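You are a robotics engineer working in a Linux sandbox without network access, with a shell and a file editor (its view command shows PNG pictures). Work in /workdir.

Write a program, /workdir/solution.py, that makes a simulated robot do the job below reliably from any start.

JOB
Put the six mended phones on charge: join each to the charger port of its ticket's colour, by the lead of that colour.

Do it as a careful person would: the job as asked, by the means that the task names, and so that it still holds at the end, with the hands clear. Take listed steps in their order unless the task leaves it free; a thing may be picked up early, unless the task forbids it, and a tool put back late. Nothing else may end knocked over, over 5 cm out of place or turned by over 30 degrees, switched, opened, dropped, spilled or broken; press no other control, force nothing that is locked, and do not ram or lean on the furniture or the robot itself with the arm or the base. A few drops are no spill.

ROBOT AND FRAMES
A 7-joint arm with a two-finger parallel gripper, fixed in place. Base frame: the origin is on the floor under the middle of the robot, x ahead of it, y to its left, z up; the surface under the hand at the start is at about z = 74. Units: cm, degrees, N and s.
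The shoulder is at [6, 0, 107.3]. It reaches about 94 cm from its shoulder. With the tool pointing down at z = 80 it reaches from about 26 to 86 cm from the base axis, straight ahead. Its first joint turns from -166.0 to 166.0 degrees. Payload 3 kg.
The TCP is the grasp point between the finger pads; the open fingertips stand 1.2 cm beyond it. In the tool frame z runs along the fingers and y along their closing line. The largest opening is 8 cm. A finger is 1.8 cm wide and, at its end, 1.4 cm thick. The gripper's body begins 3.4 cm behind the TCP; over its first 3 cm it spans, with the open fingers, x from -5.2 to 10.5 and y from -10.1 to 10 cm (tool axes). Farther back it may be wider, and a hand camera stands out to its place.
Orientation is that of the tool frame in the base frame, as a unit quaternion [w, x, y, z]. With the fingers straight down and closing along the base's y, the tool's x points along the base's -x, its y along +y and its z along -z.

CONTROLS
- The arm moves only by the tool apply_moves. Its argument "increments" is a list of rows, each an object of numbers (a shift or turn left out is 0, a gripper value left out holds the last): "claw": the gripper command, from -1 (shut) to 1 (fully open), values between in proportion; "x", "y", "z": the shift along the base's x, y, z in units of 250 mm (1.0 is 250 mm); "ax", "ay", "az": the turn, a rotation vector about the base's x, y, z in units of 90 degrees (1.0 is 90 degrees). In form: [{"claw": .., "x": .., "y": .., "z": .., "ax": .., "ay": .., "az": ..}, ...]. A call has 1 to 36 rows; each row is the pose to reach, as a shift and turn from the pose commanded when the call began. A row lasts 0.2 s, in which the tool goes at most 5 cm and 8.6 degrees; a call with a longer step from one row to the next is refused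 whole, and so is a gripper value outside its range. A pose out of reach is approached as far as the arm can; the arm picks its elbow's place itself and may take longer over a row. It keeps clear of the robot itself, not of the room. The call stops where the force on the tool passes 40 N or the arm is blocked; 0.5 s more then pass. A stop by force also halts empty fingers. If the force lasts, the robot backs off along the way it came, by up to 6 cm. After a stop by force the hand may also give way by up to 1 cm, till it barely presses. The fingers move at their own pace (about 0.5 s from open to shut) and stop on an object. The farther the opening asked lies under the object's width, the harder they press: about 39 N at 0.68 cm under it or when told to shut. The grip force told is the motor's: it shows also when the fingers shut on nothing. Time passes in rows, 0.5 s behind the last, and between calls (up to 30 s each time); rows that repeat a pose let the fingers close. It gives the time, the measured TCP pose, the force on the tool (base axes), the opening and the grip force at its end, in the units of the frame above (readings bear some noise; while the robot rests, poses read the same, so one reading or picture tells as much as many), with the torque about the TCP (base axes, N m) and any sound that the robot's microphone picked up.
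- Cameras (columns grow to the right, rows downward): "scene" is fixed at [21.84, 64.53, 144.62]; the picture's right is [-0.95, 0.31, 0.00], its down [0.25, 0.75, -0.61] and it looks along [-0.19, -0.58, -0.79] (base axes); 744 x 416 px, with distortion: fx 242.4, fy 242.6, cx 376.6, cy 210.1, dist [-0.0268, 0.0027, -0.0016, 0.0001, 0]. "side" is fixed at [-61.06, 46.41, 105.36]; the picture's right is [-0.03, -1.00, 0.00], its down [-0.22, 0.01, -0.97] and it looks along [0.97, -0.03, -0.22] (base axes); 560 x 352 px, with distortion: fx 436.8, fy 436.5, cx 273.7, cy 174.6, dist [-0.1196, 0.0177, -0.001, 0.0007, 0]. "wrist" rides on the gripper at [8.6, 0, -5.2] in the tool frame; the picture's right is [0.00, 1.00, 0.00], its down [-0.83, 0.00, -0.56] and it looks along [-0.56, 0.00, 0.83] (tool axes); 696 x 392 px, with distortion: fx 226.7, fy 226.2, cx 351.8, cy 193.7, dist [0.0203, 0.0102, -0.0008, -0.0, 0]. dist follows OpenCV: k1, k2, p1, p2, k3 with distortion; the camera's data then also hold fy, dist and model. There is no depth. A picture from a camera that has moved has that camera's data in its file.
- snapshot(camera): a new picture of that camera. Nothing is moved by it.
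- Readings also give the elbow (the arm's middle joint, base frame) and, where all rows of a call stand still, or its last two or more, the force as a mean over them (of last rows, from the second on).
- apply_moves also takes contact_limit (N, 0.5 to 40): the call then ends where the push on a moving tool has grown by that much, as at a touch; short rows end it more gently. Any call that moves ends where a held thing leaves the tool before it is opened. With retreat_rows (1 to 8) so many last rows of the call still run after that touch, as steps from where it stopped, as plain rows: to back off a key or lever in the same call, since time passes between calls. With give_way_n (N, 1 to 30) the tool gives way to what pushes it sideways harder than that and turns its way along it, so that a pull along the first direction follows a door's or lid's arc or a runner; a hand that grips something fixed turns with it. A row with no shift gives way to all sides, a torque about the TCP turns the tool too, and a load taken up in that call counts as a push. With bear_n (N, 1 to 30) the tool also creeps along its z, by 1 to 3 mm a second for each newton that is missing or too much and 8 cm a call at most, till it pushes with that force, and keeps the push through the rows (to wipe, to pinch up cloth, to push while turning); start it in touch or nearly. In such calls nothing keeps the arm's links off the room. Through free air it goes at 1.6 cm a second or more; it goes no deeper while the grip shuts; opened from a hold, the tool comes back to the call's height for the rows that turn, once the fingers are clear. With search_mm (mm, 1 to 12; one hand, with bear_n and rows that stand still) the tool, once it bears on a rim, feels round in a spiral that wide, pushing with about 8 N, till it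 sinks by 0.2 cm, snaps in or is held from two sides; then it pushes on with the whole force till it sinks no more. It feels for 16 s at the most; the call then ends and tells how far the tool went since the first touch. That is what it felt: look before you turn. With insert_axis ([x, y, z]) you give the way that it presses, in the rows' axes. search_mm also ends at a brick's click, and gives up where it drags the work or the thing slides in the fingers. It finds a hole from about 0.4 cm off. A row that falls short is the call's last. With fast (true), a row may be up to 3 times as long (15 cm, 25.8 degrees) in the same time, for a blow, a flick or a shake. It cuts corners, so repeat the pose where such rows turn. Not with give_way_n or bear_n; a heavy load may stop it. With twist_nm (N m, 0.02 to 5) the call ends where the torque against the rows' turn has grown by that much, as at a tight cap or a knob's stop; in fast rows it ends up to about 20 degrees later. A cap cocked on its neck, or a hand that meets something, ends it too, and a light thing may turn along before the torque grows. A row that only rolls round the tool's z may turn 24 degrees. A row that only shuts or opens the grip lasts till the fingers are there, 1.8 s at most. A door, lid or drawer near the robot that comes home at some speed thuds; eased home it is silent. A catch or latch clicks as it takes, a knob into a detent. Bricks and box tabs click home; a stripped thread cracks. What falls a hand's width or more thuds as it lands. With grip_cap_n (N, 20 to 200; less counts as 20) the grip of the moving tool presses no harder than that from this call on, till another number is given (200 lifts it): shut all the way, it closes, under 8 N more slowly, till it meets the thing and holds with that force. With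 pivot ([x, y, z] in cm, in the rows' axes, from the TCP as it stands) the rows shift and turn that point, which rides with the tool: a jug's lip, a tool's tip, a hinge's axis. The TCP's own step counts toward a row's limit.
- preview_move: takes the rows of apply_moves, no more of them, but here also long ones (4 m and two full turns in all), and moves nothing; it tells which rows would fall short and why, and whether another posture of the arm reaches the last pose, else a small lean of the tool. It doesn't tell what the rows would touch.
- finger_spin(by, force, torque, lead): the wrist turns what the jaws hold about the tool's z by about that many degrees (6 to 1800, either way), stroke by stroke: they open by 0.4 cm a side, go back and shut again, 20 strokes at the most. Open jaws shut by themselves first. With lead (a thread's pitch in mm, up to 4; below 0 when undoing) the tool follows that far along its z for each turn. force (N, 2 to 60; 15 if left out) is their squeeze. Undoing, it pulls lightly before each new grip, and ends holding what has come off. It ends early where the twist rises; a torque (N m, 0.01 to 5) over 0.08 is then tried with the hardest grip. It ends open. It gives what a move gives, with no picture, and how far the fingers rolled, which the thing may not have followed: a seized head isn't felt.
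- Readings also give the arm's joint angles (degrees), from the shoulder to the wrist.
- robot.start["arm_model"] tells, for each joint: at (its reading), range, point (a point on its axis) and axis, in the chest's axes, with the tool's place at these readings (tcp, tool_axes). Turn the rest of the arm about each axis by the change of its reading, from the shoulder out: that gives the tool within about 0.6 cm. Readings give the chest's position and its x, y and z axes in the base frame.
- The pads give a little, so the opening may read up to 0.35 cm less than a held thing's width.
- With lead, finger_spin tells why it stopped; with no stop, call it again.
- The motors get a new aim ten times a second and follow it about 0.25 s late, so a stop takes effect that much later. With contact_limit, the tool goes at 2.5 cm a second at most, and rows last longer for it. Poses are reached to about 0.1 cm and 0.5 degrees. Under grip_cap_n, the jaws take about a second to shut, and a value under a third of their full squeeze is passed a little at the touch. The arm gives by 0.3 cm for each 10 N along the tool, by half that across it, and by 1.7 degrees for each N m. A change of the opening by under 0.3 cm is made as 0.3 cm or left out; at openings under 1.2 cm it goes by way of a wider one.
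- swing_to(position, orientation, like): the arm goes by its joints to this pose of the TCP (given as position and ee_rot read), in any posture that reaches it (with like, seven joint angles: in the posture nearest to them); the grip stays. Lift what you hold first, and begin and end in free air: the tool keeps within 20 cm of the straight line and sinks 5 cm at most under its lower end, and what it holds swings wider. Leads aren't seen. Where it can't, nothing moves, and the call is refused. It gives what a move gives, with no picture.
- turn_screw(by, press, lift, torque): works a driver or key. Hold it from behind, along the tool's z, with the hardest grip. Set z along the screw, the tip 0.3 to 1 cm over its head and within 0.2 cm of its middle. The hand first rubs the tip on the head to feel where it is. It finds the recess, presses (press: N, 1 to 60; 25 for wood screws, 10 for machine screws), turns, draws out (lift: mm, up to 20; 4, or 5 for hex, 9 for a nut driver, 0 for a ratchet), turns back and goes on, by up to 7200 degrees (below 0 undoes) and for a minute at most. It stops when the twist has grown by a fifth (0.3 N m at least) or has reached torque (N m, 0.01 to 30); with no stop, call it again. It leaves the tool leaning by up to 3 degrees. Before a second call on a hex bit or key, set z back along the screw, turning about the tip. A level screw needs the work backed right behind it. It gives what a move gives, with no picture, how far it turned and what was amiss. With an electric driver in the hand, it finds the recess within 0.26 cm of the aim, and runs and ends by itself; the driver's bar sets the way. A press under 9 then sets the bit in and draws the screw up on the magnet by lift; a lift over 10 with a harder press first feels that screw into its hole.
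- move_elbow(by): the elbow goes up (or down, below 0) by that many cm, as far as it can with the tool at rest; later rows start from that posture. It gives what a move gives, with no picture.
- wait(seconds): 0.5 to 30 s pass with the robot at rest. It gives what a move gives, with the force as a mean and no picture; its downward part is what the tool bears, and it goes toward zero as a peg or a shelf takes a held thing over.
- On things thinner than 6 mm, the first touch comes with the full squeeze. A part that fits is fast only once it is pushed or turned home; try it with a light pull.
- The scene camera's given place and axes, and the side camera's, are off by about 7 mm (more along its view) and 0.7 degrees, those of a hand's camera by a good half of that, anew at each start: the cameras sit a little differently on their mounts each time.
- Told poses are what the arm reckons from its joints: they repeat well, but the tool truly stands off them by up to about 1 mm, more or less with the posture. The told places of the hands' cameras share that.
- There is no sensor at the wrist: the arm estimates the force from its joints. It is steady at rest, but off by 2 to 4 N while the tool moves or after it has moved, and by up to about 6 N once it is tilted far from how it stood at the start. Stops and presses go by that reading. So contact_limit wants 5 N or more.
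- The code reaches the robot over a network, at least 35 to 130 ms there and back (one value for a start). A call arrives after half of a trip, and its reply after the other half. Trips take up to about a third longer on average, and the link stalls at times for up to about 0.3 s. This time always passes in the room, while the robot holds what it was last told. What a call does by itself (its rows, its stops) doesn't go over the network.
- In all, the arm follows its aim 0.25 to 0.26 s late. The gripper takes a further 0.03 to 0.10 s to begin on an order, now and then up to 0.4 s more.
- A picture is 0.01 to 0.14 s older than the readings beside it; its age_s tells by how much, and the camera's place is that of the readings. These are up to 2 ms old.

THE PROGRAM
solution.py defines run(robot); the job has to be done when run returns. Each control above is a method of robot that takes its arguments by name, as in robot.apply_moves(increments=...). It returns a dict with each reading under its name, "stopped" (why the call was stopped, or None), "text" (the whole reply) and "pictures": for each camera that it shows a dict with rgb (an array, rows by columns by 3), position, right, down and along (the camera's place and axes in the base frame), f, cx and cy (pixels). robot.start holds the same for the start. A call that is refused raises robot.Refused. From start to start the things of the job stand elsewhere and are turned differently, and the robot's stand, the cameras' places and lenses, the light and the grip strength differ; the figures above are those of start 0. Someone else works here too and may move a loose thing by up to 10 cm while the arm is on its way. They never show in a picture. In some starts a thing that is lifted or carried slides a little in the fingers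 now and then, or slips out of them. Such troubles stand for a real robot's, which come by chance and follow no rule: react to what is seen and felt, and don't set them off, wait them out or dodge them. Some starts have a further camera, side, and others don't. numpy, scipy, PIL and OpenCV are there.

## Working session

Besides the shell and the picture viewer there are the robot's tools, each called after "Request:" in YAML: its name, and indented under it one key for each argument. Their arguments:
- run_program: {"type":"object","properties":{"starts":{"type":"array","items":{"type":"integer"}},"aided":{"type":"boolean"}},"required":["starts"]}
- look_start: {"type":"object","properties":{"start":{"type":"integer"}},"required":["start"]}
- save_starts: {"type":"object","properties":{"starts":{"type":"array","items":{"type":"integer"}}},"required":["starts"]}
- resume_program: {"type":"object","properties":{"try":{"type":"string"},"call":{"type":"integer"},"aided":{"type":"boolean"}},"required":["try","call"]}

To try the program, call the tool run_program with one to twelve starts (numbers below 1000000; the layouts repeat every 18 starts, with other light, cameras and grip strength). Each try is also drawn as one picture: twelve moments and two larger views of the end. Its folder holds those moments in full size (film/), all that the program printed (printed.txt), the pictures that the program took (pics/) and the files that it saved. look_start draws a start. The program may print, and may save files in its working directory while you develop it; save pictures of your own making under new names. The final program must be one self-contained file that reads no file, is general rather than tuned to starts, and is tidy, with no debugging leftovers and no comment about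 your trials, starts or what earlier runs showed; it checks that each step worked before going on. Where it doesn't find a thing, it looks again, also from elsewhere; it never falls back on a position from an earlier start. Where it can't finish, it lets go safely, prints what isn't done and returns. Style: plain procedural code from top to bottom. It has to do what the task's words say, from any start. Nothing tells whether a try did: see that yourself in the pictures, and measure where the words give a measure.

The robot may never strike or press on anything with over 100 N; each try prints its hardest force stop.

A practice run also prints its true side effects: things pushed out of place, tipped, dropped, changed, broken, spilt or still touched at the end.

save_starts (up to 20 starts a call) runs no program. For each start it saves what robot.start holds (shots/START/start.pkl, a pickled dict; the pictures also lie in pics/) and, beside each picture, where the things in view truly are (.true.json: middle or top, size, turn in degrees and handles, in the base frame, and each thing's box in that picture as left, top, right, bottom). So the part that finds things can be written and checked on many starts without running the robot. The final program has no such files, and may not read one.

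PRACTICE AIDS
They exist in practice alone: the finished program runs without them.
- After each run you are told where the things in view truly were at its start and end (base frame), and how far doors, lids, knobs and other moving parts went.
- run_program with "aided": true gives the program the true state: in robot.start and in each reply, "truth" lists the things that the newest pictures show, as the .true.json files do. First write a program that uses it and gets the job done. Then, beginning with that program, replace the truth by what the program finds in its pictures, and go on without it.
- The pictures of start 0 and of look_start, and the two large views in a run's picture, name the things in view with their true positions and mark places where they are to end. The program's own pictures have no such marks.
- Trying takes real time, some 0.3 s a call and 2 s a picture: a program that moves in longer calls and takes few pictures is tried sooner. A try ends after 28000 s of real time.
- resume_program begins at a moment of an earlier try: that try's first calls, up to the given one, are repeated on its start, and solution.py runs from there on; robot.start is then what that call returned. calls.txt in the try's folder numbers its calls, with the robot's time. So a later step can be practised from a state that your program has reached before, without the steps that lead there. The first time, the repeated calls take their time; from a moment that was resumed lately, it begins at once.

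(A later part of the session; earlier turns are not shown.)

```bash
cd /workdir && cp -r src old/src_033 2>/dev/null; ls; wc -l src/*; cat mk.sh; cat src/dev.py 2>/dev/null || cat dev.py
```

```text
all18.py
ba0.py
ba1.py
ba2.py
ba3.py
ba4.py
c1.py
dl.py
ed.py
ex0.py
fk.py
lg.py
lib0.py
lq.sh
m1.py
mk.sh
mkres.py
ms.py
mv0.py
mx.py
old
ord.py
pics
pv.py
rect.py
runs
shots
solution.py
src
stack.py
start0
t1.py
t2.py
t_harm.py
t_links.py
t_order.py
t_pinch.py
t_seat.py
t_seat2.py
t_seat3.py
tc.py
td.py
v
view.py
zoom.py
   40 src/dev.py
   28 src/dev1.py
   13 src/dev2.py
   40 src/dev_plain.py
   52 src/dev_pull.py
   20 src/ex1.py
  351 src/p1.py
  145 src/p2.py
  112 src/p3.py
  482 src/p4.py
  158 src/p5.py
  131 src/p6.py
 1572 total
cd /workdir; cat src/p1.py src/p2.py src/p3.py src/p4.py src/p6.py src/p5.py src/dev.py > solution.py; python -c "import solution"


import pickle
LOGF=[]
def log(*a):
    LOGF.append(' '.join(str(x) for x in a)); open('log.txt','w').write('\n'.join(LOGF)+'\n')
NUM=[0]
_look=look
def look():
    rb=state['robot']; picture=rb.snapshot(camera='wrist')['pictures']['wrist']
    view=digest(picture); view["hand_in_base"]=told_camera(picture)@np.linalg.inv(state["told_mount"]); state["aim_in_base"]=view["hand_in_base"]
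    view['rgb']=picture['rgb']; NUM[0]+=1; view['n']=NUM[0]
    cv2.imwrite(f'w{NUM[0]:03d}.png',picture['rgb'][:,:,::-1])
    pickle.dump(dict(picture={k:v for k,v in picture.items() if k!='rgb'},state={k:v for k,v in state.items() if k in('frame','mount','told_mount','ports','phones','home','tries','misses','mistaken','edge','wall','on_top','goes','span')},grip=state['reading']['grip_width']),open(f'w{NUM[0]:03d}.pkl','wb'))
    L=[i for i,l in enumerate(LOGF) if not l.startswith('  UW')]
    if L: LOGF[L[-1]]+=f' [w{NUM[0]}]'
    return view
JOINTS=[]
_send=send
def send(path,opening=None,**o):
    r=_send(path,opening,**o); JOINTS.append([state['reading']['time_s'],*state['reading']['joint angles'],*hand()[:3,3].round(1),*angles(hand()).round()]); np.savetxt('joints.txt',JOINTS,fmt='%.1f'); return r
_uw=unwind_arm
def unwind_arm():
    r=state['reading']; _uw()
    if r is not state['reading']: JOINTS.append([-state['reading']['time_s'],*state['reading']['joint angles'],*hand()[:3,3].round(1),*angles(hand()).round()])
def dump(what,*a):
    if what=='survey':
        xs,ys=np.arange(-38,3,0.1),np.arange(-48,48,0.1); im=np.zeros((len(xs),len(ys),3),np.uint8)
        for view,lo,hi in a[0]:
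            px=project(view,grid(xs,ys,0.3)).astype(np.float32); m=((ys>lo[1]+3)|(lo[1]<-44))&((ys<hi[1]-3)|(hi[1]>44))
            im[:,m]=cv2.remap(view['rgb'],px[...,0],px[...,1],cv2.INTER_LINEAR)[:,m,::-1]
        for p in a[1]:
            q=apply(p['pose'],[[0,0,0],[3,0,0]]); q=((q[:,1::-1]-[-48,-38])*10).round().astype(int)
            cv2.line(im,tuple(q[0].tolist()),tuple(q[1].tolist()),(0,0,0) if p['kind']=='wide' else (255,255,255),1)
        cv2.imwrite(f's{NUM[0]:03d}.png',im)
    if what=='obst':
        t,f,p=a; im=np.full(t.shape+(3,),255,np.uint8); im[t>0]=(120,120,120); im[f>0]=(0,0,255); im=cv2.resize(im,None,fx=3,fy=3,interpolation=0)
        for x,s,o,c in((p['entry'],p['side'],p['gap'],(255,0,0)),(p['hold'],0,p['opening'],(0,160,0))):
            for k in(-1,1): cv2.rectangle(im,(int((s+k*o/2+4.55)*30),int((x-.9+7.05)*30)),(int((s+k*(o/2+1.42)+4.55)*30),int((x+.9+7.05)*30)),c,1)
        cv2.imwrite(f'o{NUM[0]:03d}.png',im)
```

```bash
cd /workdir && cat src/p1.py
```

```text
"""Join six phones to a six-port charger, each by the lead of its ticket's colour.

Lengths are in cm and angles in degrees.  The work frame has its origin on the bench under the
middle of the charger's front; x points into the sockets, y to the left and z up.  The hand frame
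has its origin between the fingertips; x points away from the wrist camera and z up the fingers.
A plug's frame has its origin in the middle of its coloured body, and x points to its metal tip.
"""
import itertools

import cv2
import numpy as np
from scipy.sparse.csgraph import dijkstra
from scipy.spatial import cKDTree
from scipy.spatial.transform import Rotation

COLOURS = ["red", "orange", "yellow", "green", "blue", "purple"]
HUES = np.radians([0.0, 26.5, 51.0, 137.0, 224.5, 266.0])
BARE, UNSEEN = -1, -2
BENCH_Z = 74.0
SHOULDER = np.array([6.0, 0.0, 107.3])
HAND_LENGTH, WRIST_OFFSET, LEAST_REACH = 21.9, 8.8, 25.0

TCP_IN_HAND = np.array([[-1.0, 0, 0, 0], [0, 1, 0, 0], [0, 0, -1, 1.2], [0, 0, 0, 1]])

PORT_PITCH = 3.1
TOP_LABEL = dict(x=1.89, z=4.81, length=3.17, width=2.7)
FRONT_LABEL = dict(z=3.98, height=1.11, width=2.43)
TICKET = dict(x=4.21, z=3.08, length=5.78, width=5.05)
RACK_HEIGHT, RACK_LIP = 4.9, 0.9

PLUGS = dict(wide=dict(length=2.39, width=1.55, height=0.80, tip=0.87, grip=1.52, socket_z=2.45, slack=0.16),
             slim=dict(length=2.19, width=1.18, height=0.67, tip=0.60, grip=1.14, socket_z=2.62, slack=0.11))
RELIEF_LENGTH, RELIEF_WIDTH, CABLE_WIDTH = 1.05, 0.5, 0.35
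FINGER_WIDTH, FINGER_THICK, FINGER_ROW = 1.8, 1.42, 245
WRIST_RANGE = (-100.0, 200.0)
TIP_GAP, CARRY_HEIGHT = 0.1, 9.0
HALF_LEAD, WALL_ROOM = 23.0, 13.3
LEANS = (0, 8, -8, 15, -15, 21, -21, 27, -27, 33, -33)
TILTS = (0, 3, 6)
CELL = 0.1
MOST_GOES = 80

state = {}


# ---------------------------------------------------------------- geometry

def pose(position=(0, 0, 0), yaw=0.0, pitch=0.0, roll=0.0):
    """Pose matrix; a positive pitch lowers the frame's x axis."""
    matrix = np.eye(4)
    matrix[:3, :3] = Rotation.from_euler("ZYX", [yaw, pitch, roll], degrees=True).as_matrix()
    matrix[:3, 3] = position
    return matrix


def angles(matrix):
    return Rotation.from_matrix(matrix[:3, :3]).as_euler("ZYX", degrees=True)


def apply(matrix, points):
    return np.asarray(points, float) @ matrix[:3, :3].T + matrix[:3, 3]


def wrap(angle):
    return (angle + 180.0) % 360.0 - 180.0


def rectangle(centre, side_a, side_b):
    centre, a, b = np.array(centre, float), np.array(side_a) / 2, np.array(side_b) / 2
    return np.array([centre - a - b, centre + a - b, centre + a + b, centre - a + b])


# ---------------------------------------------------------------- arm

def hand_in_base(reading):
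    w, x, y, z = reading["ee_rot"]
    tcp = np.eye(4)
    tcp[:3, :3] = Rotation.from_quat([x, y, z, w]).as_matrix()
    tcp[:3, 3] = reading["position"]
    return tcp @ np.linalg.inv(TCP_IN_HAND)


def hand():
    """The measured pose of the hand in the work frame."""
    return np.linalg.inv(state["frame"]) @ hand_in_base(state["reading"])


def aim():
    """The commanded pose of the hand in the work frame."""
    return np.linalg.inv(state["frame"]) @ state["aim_in_base"]


def force():
    """The force on the hand in the work frame."""
    reading = state["reading"]
    return np.array(reading.get("mean force", reading["contact_force"])) @ state["frame"][:3, :3]


def shoulder():
    return apply(np.linalg.inv(state["frame"]), SHOULDER)


def bearing(matrix):
    """The direction from the shoulder to a pose, in the base frame."""
    x, y, _ = (state["frame"] @ matrix)[:3, 3] - SHOULDER
    return float(np.degrees(np.arctan2(y, x)))


def wrist_turn(matrix):
    """The hand's yaw from the direction that points away from the robot, as the wrist counts it."""
    return float(wrap(angles(state["frame"] @ matrix)[0] - bearing(matrix) - 50.0) + 50.0)


def row_to(matrix, opening=None):
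    """The row that takes the hand from its commanded pose to this one."""
    start, goal = state["aim_in_base"] @ TCP_IN_HAND, state["frame"] @ matrix @ TCP_IN_HAND
    shift = (goal[:3, 3] - start[:3, 3]) / 25.0
    turn = Rotation.from_matrix(goal[:3, :3] @ start[:3, :3].T).as_rotvec(degrees=True) / 90.0
    row = dict(zip(["x", "y", "z", "ax", "ay", "az"], map(float, [*shift, *turn])))
    if opening is not None:
        row["claw"] = float(np.clip(opening / 4.0 - 1.0, -1.0, 1.0))
    return row


def send(path, opening=None, **options):
    """Drive the hand through the poses of path, one row each; tell whether it got through."""
    for first in range(0, len(path), 36):
        part = path[first:first + 36]
        state["reading"] = state["robot"].apply_moves(increments=[row_to(goal, opening) for goal in part], **options)
        state["aim_in_base"] = state["frame"] @ part[-1]
        if state["reading"]["stopped"] or "short by" in state["reading"]["text"]:
            log('  STOP', state["reading"]["stopped"], hand()[:3, 3].round(2), aim()[:3, 3].round(2), force().round(1))
            state["aim_in_base"] = hand_in_base(state["reading"])
            return False
    return True


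def in_reach(matrix):
    """Whether the arm gets the hand there without folding up."""
    x, y, z = apply(np.linalg.inv(matrix), shoulder())
    return (np.hypot(np.hypot(x, y) - WRIST_OFFSET, z - HAND_LENGTH) > LEAST_REACH
            and "would fall short" not in state["robot"].preview_move(increments=[row_to(matrix)]))


def holding():
    return state["reading"]["grip_width"] > 0.06 and state["reading"]["grasp_force"] > 5.0


def set_fingers(opening, **options):
    send([aim()] * 3, opening, **options)
    return state["reading"]["grip_width"]


def line(start, goal, step, turn_step=4.8):
    """Poses from start to goal, turning the way that the wrist allows."""
    first, last = angles(start), angles(goal)
    turn = wrap(last - first)
    turn[0] += 360.0 * round((wrist_turn(goal) - wrist_turn(start) - turn[0]) / 360.0)
    shift = goal[:3, 3] - start[:3, 3]
    count = int(max(1, np.ceil(np.linalg.norm(shift) / step), np.ceil(np.abs(turn).sum() / turn_step)))
    return [pose(start[:3, 3] + shift * i / count, *(first + turn * i / count)) for i in range(1, count + 1)]


def move(*goals, step=4.0, opening=None, rest=1, **options):
    """Go to each of the goals in turn, by straight lines."""
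    path = [aim()]
    for goal in goals:
        path += line(path[-1], goal, step)
    return send(path[1:] + path[-1:] * rest, opening, **options)


def unwind_arm():
    """With the hand at rest in free air, bring the arm back to its plain posture if it has wound away from it."""
    reading = state["reading"]
    if abs(reading["joint angles"][2]) > 28.0 and hand()[2, 3] > 5.5:
        try:
            state["reading"] = state["robot"].swing_to(position=reading["position"], orientation=reading["ee_rot"],
                                                       like=[bearing(hand()), 0, 0, 130, 0, 50, -wrist_turn(hand())])
        except state["robot"].Refused:
            log('  swing refused', reading["joint angles"])
            return
        state["aim_in_base"] = hand_in_base(state["reading"])
        log('  UW', round(reading["joint angles"][2]), round(state["reading"]["joint angles"][2]))


def travel(goal, step=4.0, opening=None):
    """Go through free air in legs short enough for the arm to keep its posture; tell whether the hand got there."""
    for _ in range(2):
        path = line(aim(), goal, step)
        through = True
        for leg in np.array_split(np.array(path), np.ceil(len(path) * step / 48.0)):
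            through = through and send([*leg, leg[-1]], opening)
            unwind_arm()
        if through or "left the tool" in state["reading"]["text"]:
            break
    return through


# ---------------------------------------------------------------- pictures

def told_camera(picture):
    u, _, vt = np.linalg.svd(np.array([picture["right"], picture["down"], picture["along"]], float).T)
    matrix = np.eye(4)
    matrix[:3, :3] = u @ vt
    matrix[:3, 3] = picture["position"]
    return matrix


def digest(picture):
    """White-balance a picture on the bench, and split it into the six colours."""
    rgb = picture["rgb"].astype(np.float32)
    upper = rgb[:240:3, ::3].reshape(-1, 3)
    plain = upper[upper.min(1) > 0.62 * upper.max(1)]
    plain = plain[plain.sum(1) >= np.median(plain.sum(1))] if len(plain) else upper
    rgb = cv2.GaussianBlur(rgb / np.maximum(np.median(plain, 0), 1.0), (0, 0), 0.5)
    high, chroma = rgb.max(2), rgb.max(2) - rgb.min(2)
    hue = np.radians(cv2.cvtColor(rgb, cv2.COLOR_RGB2HSV)[..., 0])
    off = np.abs((hue - HUES[:, None, None] + np.pi) % (2 * np.pi) - np.pi).astype(np.float32)
    maps = chroma * np.clip(1.3 - off / 0.33, 0.0, 1.0)
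    coloured = (chroma > 0.3 * high) & (chroma > 0.1) & (off.min(0) < 0.33)
    lens = np.array([[picture["f"], 0, picture["cx"]], [0, picture.get("fy", picture["f"]), picture["cy"]], [0, 0, 1]])
    label, faint = (np.where(mask, off.argmin(0), BARE).astype(np.int8) for mask in (coloured, coloured | (maps.max(0) > 0.15)))
    return dict(maps=maps, grey=rgb.mean(2), label=label, faint=faint, lens=lens,
                dist=np.array(picture.get("dist", np.zeros(5)), float))


def look():
    """A wrist picture with the pose that the hand, at rest in free air, had for it."""
    picture = state["robot"].snapshot(camera="wrist")["pictures"]["wrist"]
    view = digest(picture)
    view["hand_in_base"] = told_camera(picture) @ np.linalg.inv(state["told_mount"])
    state["aim_in_base"] = view["hand_in_base"]
    return view


def hand_of(view):
    return np.linalg.inv(state["frame"]) @ view["hand_in_base"]


def camera_of(view):
    return hand_of(view) @ state["mount"]


def project(view, points, camera=None):
    """Pixels of points; those far outside the field of view are put well off the picture."""
    camera = camera_of(view) if camera is None else camera
    local = (np.asarray(points, float) - camera[:3, 3]) @ camera[:3, :3]
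    depth = np.maximum(local[..., 2], 1e-3)
    x, y = np.clip(local[..., 0] / depth, -3, 3), np.clip(local[..., 1] / depth, -3, 3)
    k1, k2, p1, p2, k3 = view["dist"]
    r2 = x * x + y * y
    gain = 1 + r2 * (k1 + r2 * (k2 + r2 * k3))
    u = x * gain + 2 * p1 * x * y + p2 * (r2 + 2 * x * x)
    v = y * gain + 2 * p2 * x * y + p1 * (r2 + 2 * y * y)
    lens = view["lens"]
    return np.stack([lens[0, 0] * u + lens[0, 2], lens[1, 1] * v + lens[1, 2]], -1)


def on_plane(view, pixels, z):
    """The points at height z that these pixels show."""
    camera = camera_of(view)
    flat = cv2.undistortPoints(np.array(pixels, float).reshape(-1, 1, 2), view["lens"], view["dist"]).reshape(-1, 2)
    rays = np.c_[flat, np.ones(len(flat))] @ camera[:3, :3].T
    return camera[:3, 3] + rays * ((z - camera[2, 3]) / np.minimum(rays[:, 2], -1e-3))[:, None]


def sample(image, pixels, outside=0.0, smooth=True):
    pixels = pixels.astype(np.float32)
    return cv2.remap(image.astype(np.float32, copy=False), pixels[..., 0], pixels[..., 1],
                     cv2.INTER_LINEAR if smooth else cv2.INTER_NEAREST, borderValue=outside)


def grid(xs, ys, z):
    x, y = np.meshgrid(xs, ys, indexing="ij")
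    return np.stack([x, y, np.full_like(x, z)], -1)


# ---------------------------------------------------------------- fitting outlines

def outline_marks(view, corners, shapes, reach):
    """Find the edges of convex shapes within reach pixels of their projected corners.

    A shape is (corner indices, map index, whether its outline is closed).  Each mark holds the two
    corners of its side, its place along that side, the edge's pixel and the outward normal.
    """
    height, width = view["label"].shape
    steps = np.arange(-reach - 2.5, reach + 2.51, 0.25)
    marks, tried = [np.zeros((0, 7))], 0
    for indices, channel, closed in shapes:
        points = corners[indices]
        if np.abs(points - [width / 2, height / 2]).max() > width:
            continue
        order = indices[cv2.convexHull(points.astype(np.float32), returnPoints=False).ravel()] if closed else indices
        spots = []
        for i, j in zip(order, np.roll(order, -1) if closed else order[1:]):
            along = corners[j] - corners[i]
            length = np.linalg.norm(along)
            if length < 5.0:
                continue
            normal = np.array([along[1], -along[0]]) / length
            normal *= np.sign(normal @ (corners[i] - points.mean(0)))
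            spots += [[i, j, t, *(corners[i] + t * along), *normal]
                      for t in np.linspace(0.15, 0.85, int(np.clip(length / 3, 2, 12)))]
        spots = np.array(spots).reshape(-1, 7)
        spots = spots[(np.abs(spots[:, 3:5] - [width / 2, height / 2]) < [width / 2 - 8, height / 2 - 8]).all(1)]
        if not len(spots):
            continue
        tried += len(spots)
        profile = sample(view["maps"][channel], spots[:, None, 3:5] + steps[:, None] * spots[:, None, 5:7])
        inner, outer = profile[:, :-20], profile[:, 20:]
        drop = profile[:, 7:-13] - profile[:, 13:-7]
        drop = np.where((outer < 0.45 * inner) & (inner > 0.1), drop, 0.0) / (1 + (steps[10:-10] / (1.5 * reach)) ** 2)
        best = drop.argmax(1)
        around = np.take_along_axis(profile, best[:, None] + np.arange(3, 18), 1)
        share = (around - around[:, -1:]) / np.maximum(around[:, :1] - around[:, -1:], 1e-3)
        spots[:, 3:5] += (steps[best + 3] + 0.25 * (share.sum(1) - 0.5))[:, None] * spots[:, 5:7]
        marks.append(spots[(drop.max(1) > 0.04) & (best > 0) & (best < drop.shape[1] - 1)])
    return np.vstack(marks), tried


def mark_errors(corners, marks):
    first, second, share = corners[marks[:, 0].astype(int)], corners[marks[:, 1].astype(int)], marks[:, 2:3]
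    return ((first + share * (second - first) - marks[:, 3:5]) * marks[:, 5:7]).sum(1)


def fit(model, shapes, views, start, spread, reaches):
    """Adjust the values of model(values, view) -> corner pixels till its shapes lie on the pictures' edges.

    Gives the values and, for each view, the share of the outline that was found where it belongs.
    """
    start, spread = np.array(start, float), np.array(spread, float)
    values = start.copy()
    for reach in reaches:
        found = [outline_marks(view, model(values, view), shapes, reach) for view in views]

        def errors(trial):
            return np.concatenate([mark_errors(model(trial, view), marks) for view, (marks, _) in zip(views, found)])

        error = errors(values)
        slopes = np.array([errors(values + 0.01 * nudge) - error for nudge in np.diag(spread)]).T / 0.01
        change = np.zeros(len(values))
        for scale in np.array([1.0, 0.6, 0.35, 0.25, 0.25]) * reach:
            weights = 1.0 / (1 + ((error + slopes @ change) / scale) ** 2) ** 2
            change = np.linalg.solve(slopes.T @ (weights[:, None] * slopes) + np.eye(len(values)),
                                     (start - values) / spread - slopes.T @ (weights * error))
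        values = values + change * spread
    support = [np.sum(np.abs(mark_errors(model(values, view), marks)) < 1.0) / max(tried, 8)
               for view, (marks, tried) in zip(views, found)]
    return values, np.array(support)
```

```bash
cd /workdir && cat src/p2.py src/p3.py
```

```text
# ---------------------------------------------------------------- charger and phones

def port_y(index):
    return (index - 2.5) * PORT_PITCH


def label_corners(index):
    """The corners of a port's two colour labels, the one on top and the one over the socket."""
    top, front = TOP_LABEL, FRONT_LABEL
    return np.vstack([
        rectangle([top["x"], port_y(index), top["z"]], [top["length"], 0, 0], [0, top["width"], 0]),
        rectangle([0, port_y(index), front["z"]], [0, 0, front["height"]], [0, front["width"], 0])])


def ticket_corners(x, y, yaw):
    """The corners of the ticket of a phone whose socket is at x, y."""
    corners = rectangle([TICKET["x"], 0, TICKET["z"]], [TICKET["length"], 0, 0], [0, TICKET["width"], 0])
    return apply(pose([x, y, 0], yaw), corners)


def find_charger(view):
    """Look for six labels of different colours in a row on a dark box; give its pose and their colours."""
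    blobs = []
    for colour in range(len(COLOURS)):
        mask = cv2.morphologyEx((view["label"] == colour).astype(np.uint8), cv2.MORPH_CLOSE, np.ones((3, 3)))
        _, _, stats, middles = cv2.connectedComponentsWithStats(mask)
        blobs += [(colour, stat[4], *on_plane(view, middle, TOP_LABEL["z"])[0])
                  for stat, middle in zip(stats[1:], middles[1:]) if stat[4] >= 15]
    blobs = np.array(blobs).reshape(-1, 5)
    robot_place = np.linalg.inv(state["frame"])[:3, 3]
    best, best_size = None, 0.0
    for right, left in itertools.permutations(blobs[:, 2:], 2):
        if not 0.85 < np.linalg.norm(left - right) / (5 * PORT_PITCH) < 1.15:
            continue
        middle = (left + right) / 2
        charger = pose([middle[0], middle[1], 0], np.degrees(np.arctan2(right[0] - left[0], left[1] - right[1])))
        charger = charger @ pose([-TOP_LABEL["x"], 0, 0])
        gaps = np.linalg.norm(np.linspace(right, left, 6)[:, None] - blobs[:, 2:], axis=2)
        row = blobs[gaps.argmin(1)]
        if (middle - robot_place) @ charger[:3, 0] < 0 or gaps.min(1).max() > 1.0 or len(set(row[:, 0])) < 6:
            continue
        lid = apply(charger, grid(np.array([4.2, 4.8]), np.linspace(-8, 8, 17), TOP_LABEL["z"]))
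        if np.median(sample(view["grey"], project(view, lid), 1.0)) < 0.5 and row[:, 1].sum() > best_size:
            best, best_size = (charger, row[:, 0].astype(int).tolist()), row[:, 1].sum()
    return best


def find_tickets(views):
    """The rough place along the rack of the ticket of each colour."""
    xs, ys = np.arange(0.0, 9.0, 0.1), np.arange(-45.0, 45.0, 0.1)
    size = (round(TICKET["width"] * 10), round(TICKET["length"] * 10))
    charger = list(itertools.product([-0.5, 5.0], [-3.2 * PORT_PITCH, 3.2 * PORT_PITCH], [3.0, 5.0]))
    labels = []
    for view in views:
        label = view["label"].copy()
        cv2.fillConvexPoly(label, cv2.convexHull(project(view, charger).astype(np.int32)), -1)
        labels.append(sample(label, project(view, grid(xs, ys, TICKET["z"])), -1, smooth=False))
    tickets = {}
    for colour in range(len(COLOURS)):
        cover = np.max([cv2.blur(np.float32(label == colour), size, borderType=cv2.BORDER_CONSTANT)
                        for label in labels], 0)
        i, j = np.unravel_index(cover.argmax(), cover.shape)
        if cover[i, j] > 0.22:
            tickets[colour] = [xs[i] - TICKET["x"], ys[j], 0.0]
    return tickets


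def calibrate(views, tickets):
    """Fit the camera's mount, the work frame and the phones to the labels and tickets."""
    phones = sorted(tickets)
    labels = np.vstack([label_corners(index) for index in range(6)])
    channels = list(np.repeat(state["ports"], 2)) + phones
    shapes = [(np.arange(4) + 4 * i, channel, True) for i, channel in enumerate(channels)]

    def model(values, view):
        rack = np.vstack([labels] + [ticket_corners(*phone) for phone in values[9:].reshape(-1, 3)])
        rack = apply(pose([values[6], values[7], 0], values[8]), rack)
        return project(view, rack, camera_of(view) @ pose(values[:3], *values[3:6]))

    start = np.concatenate([np.zeros(9)] + [tickets[colour] for colour in phones])
    spread = [0.5] * 3 + [0.7] * 3 + [1.0, 1.0, 2.0] + [0.5, 0.5, 0.5] * len(phones)
    values, support = fit(model, shapes, views, start, spread, [9, 7, 5, 3, 2, 2])
    state["mount"] = state["mount"] @ pose(values[:3], *values[3:6])
    state["frame"] = state["frame"] @ pose([values[6], values[7], 0], values[8])
    state["phones"] = dict(zip(phones, values[9:].reshape(-1, 3)))
    state["span"] = np.abs(values[10::3]).max()
    state["wall"] = -state["span"] - WALL_ROOM
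    return support


def search_for_charger():
    """Turn the hand's camera about, from the start's place and then from higher up, till it shows the charger."""
    here = hand()[:3, 3]
    ahead = bearing(hand())
    for height, turn in itertools.product([26.0, 36.0], [-15, -50, 20, 55, -85]):
        place = here * min(1.0, 44.0 / np.hypot(here[0], here[1]))
        move(pose([place[0], place[1], height], ahead + turn), opening=8.0)
        found = find_charger(look())
        if found:
            return found
    return None


def survey_rack():
    """Find the charger and the phones and set the work frame on them."""
    found = search_for_charger()
    if not found:
        return False
    state["frame"] = state["frame"] @ found[0]
    move(pose([-7, 0, 16], 0, 12))
    views = [look()]
    found = find_charger(views[0]) or (np.eye(4), found[1])
    state["frame"] = state["frame"] @ found[0]
    state["ports"] = found[1]
    for shift in ([0, 0, 0], [-3, 4, 5], [-3, -4, 8]):
        for place, yaw, pitch in [([-8, -22, 14], 0, 5), ([-3, 0, 7], -50, 0), ([-3, 0, 7], 50, 0), ([-8, 22, 14], 0, 5)]:
            views.append(look_from(pose(np.add(place, shift), yaw, pitch)))
        tickets = find_tickets(views)
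        if len(tickets) == len(COLOURS):
            break
    if tickets:
        support = calibrate(views, tickets)
        log('support', support.round(2), state["mount"][:3, 3].round(2), np.array(list(state["phones"].values()))[:, 1].round(2))
    return bool(tickets)


def socket_pose(colour, kind):
    """The pose of a plug of this kind when it is home in its socket."""
    x, y, yaw = (0.0, port_y(state["ports"].index(colour)), 0.0) if kind == "wide" else state["phones"][colour]
    return pose([x, y, PLUGS[kind]["socket_z"]], yaw) @ pose([-PLUGS[kind]["length"] / 2, 0, 0])


def sight_socket(colour, kind, view):
    """The socket's pose as this view shows it, by the labels or the ticket over it."""
    if kind == "wide":
        corners, channels = np.vstack([label_corners(index) for index in range(6)]), np.repeat(state["ports"], 2)
    else:
        corners, channels = ticket_corners(*state["phones"][colour]), [colour]
    shapes = [(np.arange(4) + 4 * i, channel, True) for i, channel in enumerate(channels)]
    shift, support = fit(lambda values, seen: project(seen, corners + values), shapes, [view],
                         np.zeros(3), [0.1, 0.15, 0.03], [5, 3, 2])
    log('  socket', shift.round(2), support.round(2))
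    return pose(shift * (support[0] > 0.3)) @ socket_pose(colour, kind)


# ---------------------------------------------------------------- plugs

def prism(back, front, width, height, chamfer):
    section = [(width / 2, height / 2 - chamfer), (width / 2 - chamfer, height / 2)]
    return np.array([(x, y * side, z * level) for x in (back, front) for y, z in section
                     for side in (-1, 1) for level in (-1, 1)])


def plug_corners(kind):
    """Sixteen corners of a plug's body, then sixteen of the sleeve behind it."""
    size = PLUGS[kind]
    back = -size["length"] / 2
    return np.vstack([prism(back, -back, size["width"], size["height"], 0.09),
                      prism(back - RELIEF_LENGTH, back, RELIEF_WIDTH, RELIEF_WIDTH, 0.145)])


def plug_parts(kind, margin=0.0):
    """The corners of a plug's body, of its sleeve and of the start of its cable."""
    corners = plug_corners(kind)
    back = corners[:, 0].min()
    parts = [corners[:16], corners[16:], prism(back - 0.5, back, CABLE_WIDTH, CABLE_WIDTH, 0.1)]
    return [part + margin * np.sign(part - part.mean(0)) for part in parts]


def without(view, plugs, margin):
    """The view with these plugs blotted out."""
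    label = view["label"].copy()
    for plug in plugs:
        for part in plug_parts(plug["kind"], margin):
            pixels = project(view, apply(plug["pose"], part)).round().astype(np.int32)
            cv2.fillConvexPoly(label, cv2.convexHull(pixels), UNSEEN)
    return dict(view, label=label)


def seated_plugs():
    return [dict(colour=colour, kind=kind, pose=socket_pose(colour, kind)) for colour, kind in sorted(state["home"])]


def labels_at(view, points):
    """The colour that the view shows at each point, or BARE, or UNSEEN."""
    label = view["label"].astype(np.float32)
    label[FINGER_ROW:] = UNSEEN
    seen = sample(label, project(view, points), UNSEEN, smooth=False)
    eye, x, z = camera_of(view)[:3, 3], points[..., 0], points[..., 2]
    behind_rack = (eye[0] > 0) & (z * (eye[0] - x) - x * (eye[2] - z) < RACK_HEIGHT * (eye[0] - x))
    seen[(x > 0) | behind_rack] = UNSEEN
    return seen


def plug_template(kind, placed, eye, centre):
    """The cells round centre that a plug so placed covers as seen from eye, and the cells beside them."""
    inside = np.zeros((81, 81), np.uint8)
    for part in plug_parts(kind):
        points = apply(placed, part)
        points = eye + (points - eye) * ((centre[2] - eye[2]) / (points[:, 2] - eye[2]))[:, None]
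        cells = ((points - centre)[:, 1::-1] / CELL + 40) * 16
        cv2.fillConvexPoly(inside, cv2.convexHull(cells.round().astype(np.int32)), 1, shift=4)
    inside = inside.astype(np.float32)
    inside = (inside + cv2.erode(inside, np.ones((3, 3)))) / 2
    return inside, cv2.dilate(inside, np.ones((9, 9))) - inside


def match_plugs(view, colour, low, high):
    """For each thick blob of a colour between the corners low and high: the best pose of each kind of plug on it."""
    xs, ys = np.arange(low[0] - 5, high[0] + 5, CELL), np.arange(low[1] - 5, high[1] + 5, CELL)
    label = labels_at(without(view, [it for it in seated_plugs() if it["colour"] == colour], 0.25), grid(xs, ys, 0.4))
    own, bare = np.float32(label == colour), np.float32(label == BARE)
    thick = cv2.GaussianBlur(own, (0, 0), 4.0) - 0.7 * cv2.blur(own, (61, 61))
    inner, eye, blobs = thick[50:-50, 50:-50], camera_of(view)[:3, 3], []
    while len(blobs) < 5 and inner.max() > 0.42:
        i, j = np.add(np.unravel_index(inner.argmax(), inner.shape), 50)
        cv2.circle(thick, (int(j), int(i)), 13, 0.0, -1)
        centre, patch = np.array([xs[i], ys[j], 0.4]), np.s_[i - 50:i + 51, j - 50:j + 51]
        doubt = 0.15 * sum(np.linalg.norm(place - centre[:2]) < 1.5 for place in state["mistaken"][colour])
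        best = {}
        for kind, roll, yaw in itertools.product(PLUGS, (0, 90), range(0, 360, 10)):
            placed = pose([xs[i], ys[j], PLUGS[kind]["width" if roll else "height"] / 2], yaw, 0, roll)
            inside, beside = plug_template(kind, placed, eye, centre)
            score = (cv2.matchTemplate(own[patch], inside - 0.5 * beside, cv2.TM_CCORR)
                     - cv2.matchTemplate(bare[patch], inside, cv2.TM_CCORR)) / inside.sum() - 0.08 * bool(roll)
            if kind not in best or score.max() > best[kind]["score"]:
                placed[:2, 3] += np.subtract(np.unravel_index(score.argmax(), score.shape), 10) * CELL
                best[kind] = dict(colour=colour, kind=kind, pose=placed, score=score.max(), doubt=doubt)
        blobs.append(best)
    return blobs


def assign_plugs(blobs, kinds):
    """Choose a different blob for each of the kinds so that they fit best; leave out those that fit badly."""
    options = [[None] + [blob[kind] for blob in blobs if blob[kind]["score"] > 0.3] for kind in kinds]
    best, best_score = [], 0.0
    for choice in itertools.product(*options):
        chosen = [plug for plug in choice if plug]
        apart = len(chosen) < 2 or np.linalg.norm((chosen[0]["pose"] - chosen[1]["pose"])[:2, 3]) > 1.2
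        score = sum(max(plug["score"] - plug["doubt"], 0.01) for plug in chosen)
        if apart and score > best_score:
            best, best_score = chosen, score
    return best


def fit_plug(colour, kind, placed, views, spread, reaches):
    """Shift and turn a plug's pose, along and about its own axes, onto its outline in the views."""
    corners = plug_corners(kind)
    shapes = [(np.arange(16), colour, True), (np.arange(16, 32), colour, True)]

    def model(values, view):
        return project(view, apply(placed @ pose(values[:3], *values[3:]), corners))

    values, support = fit(model, shapes, views, np.zeros(6), spread, reaches)
    return placed @ pose(values[:3], *values[3:]), support
```

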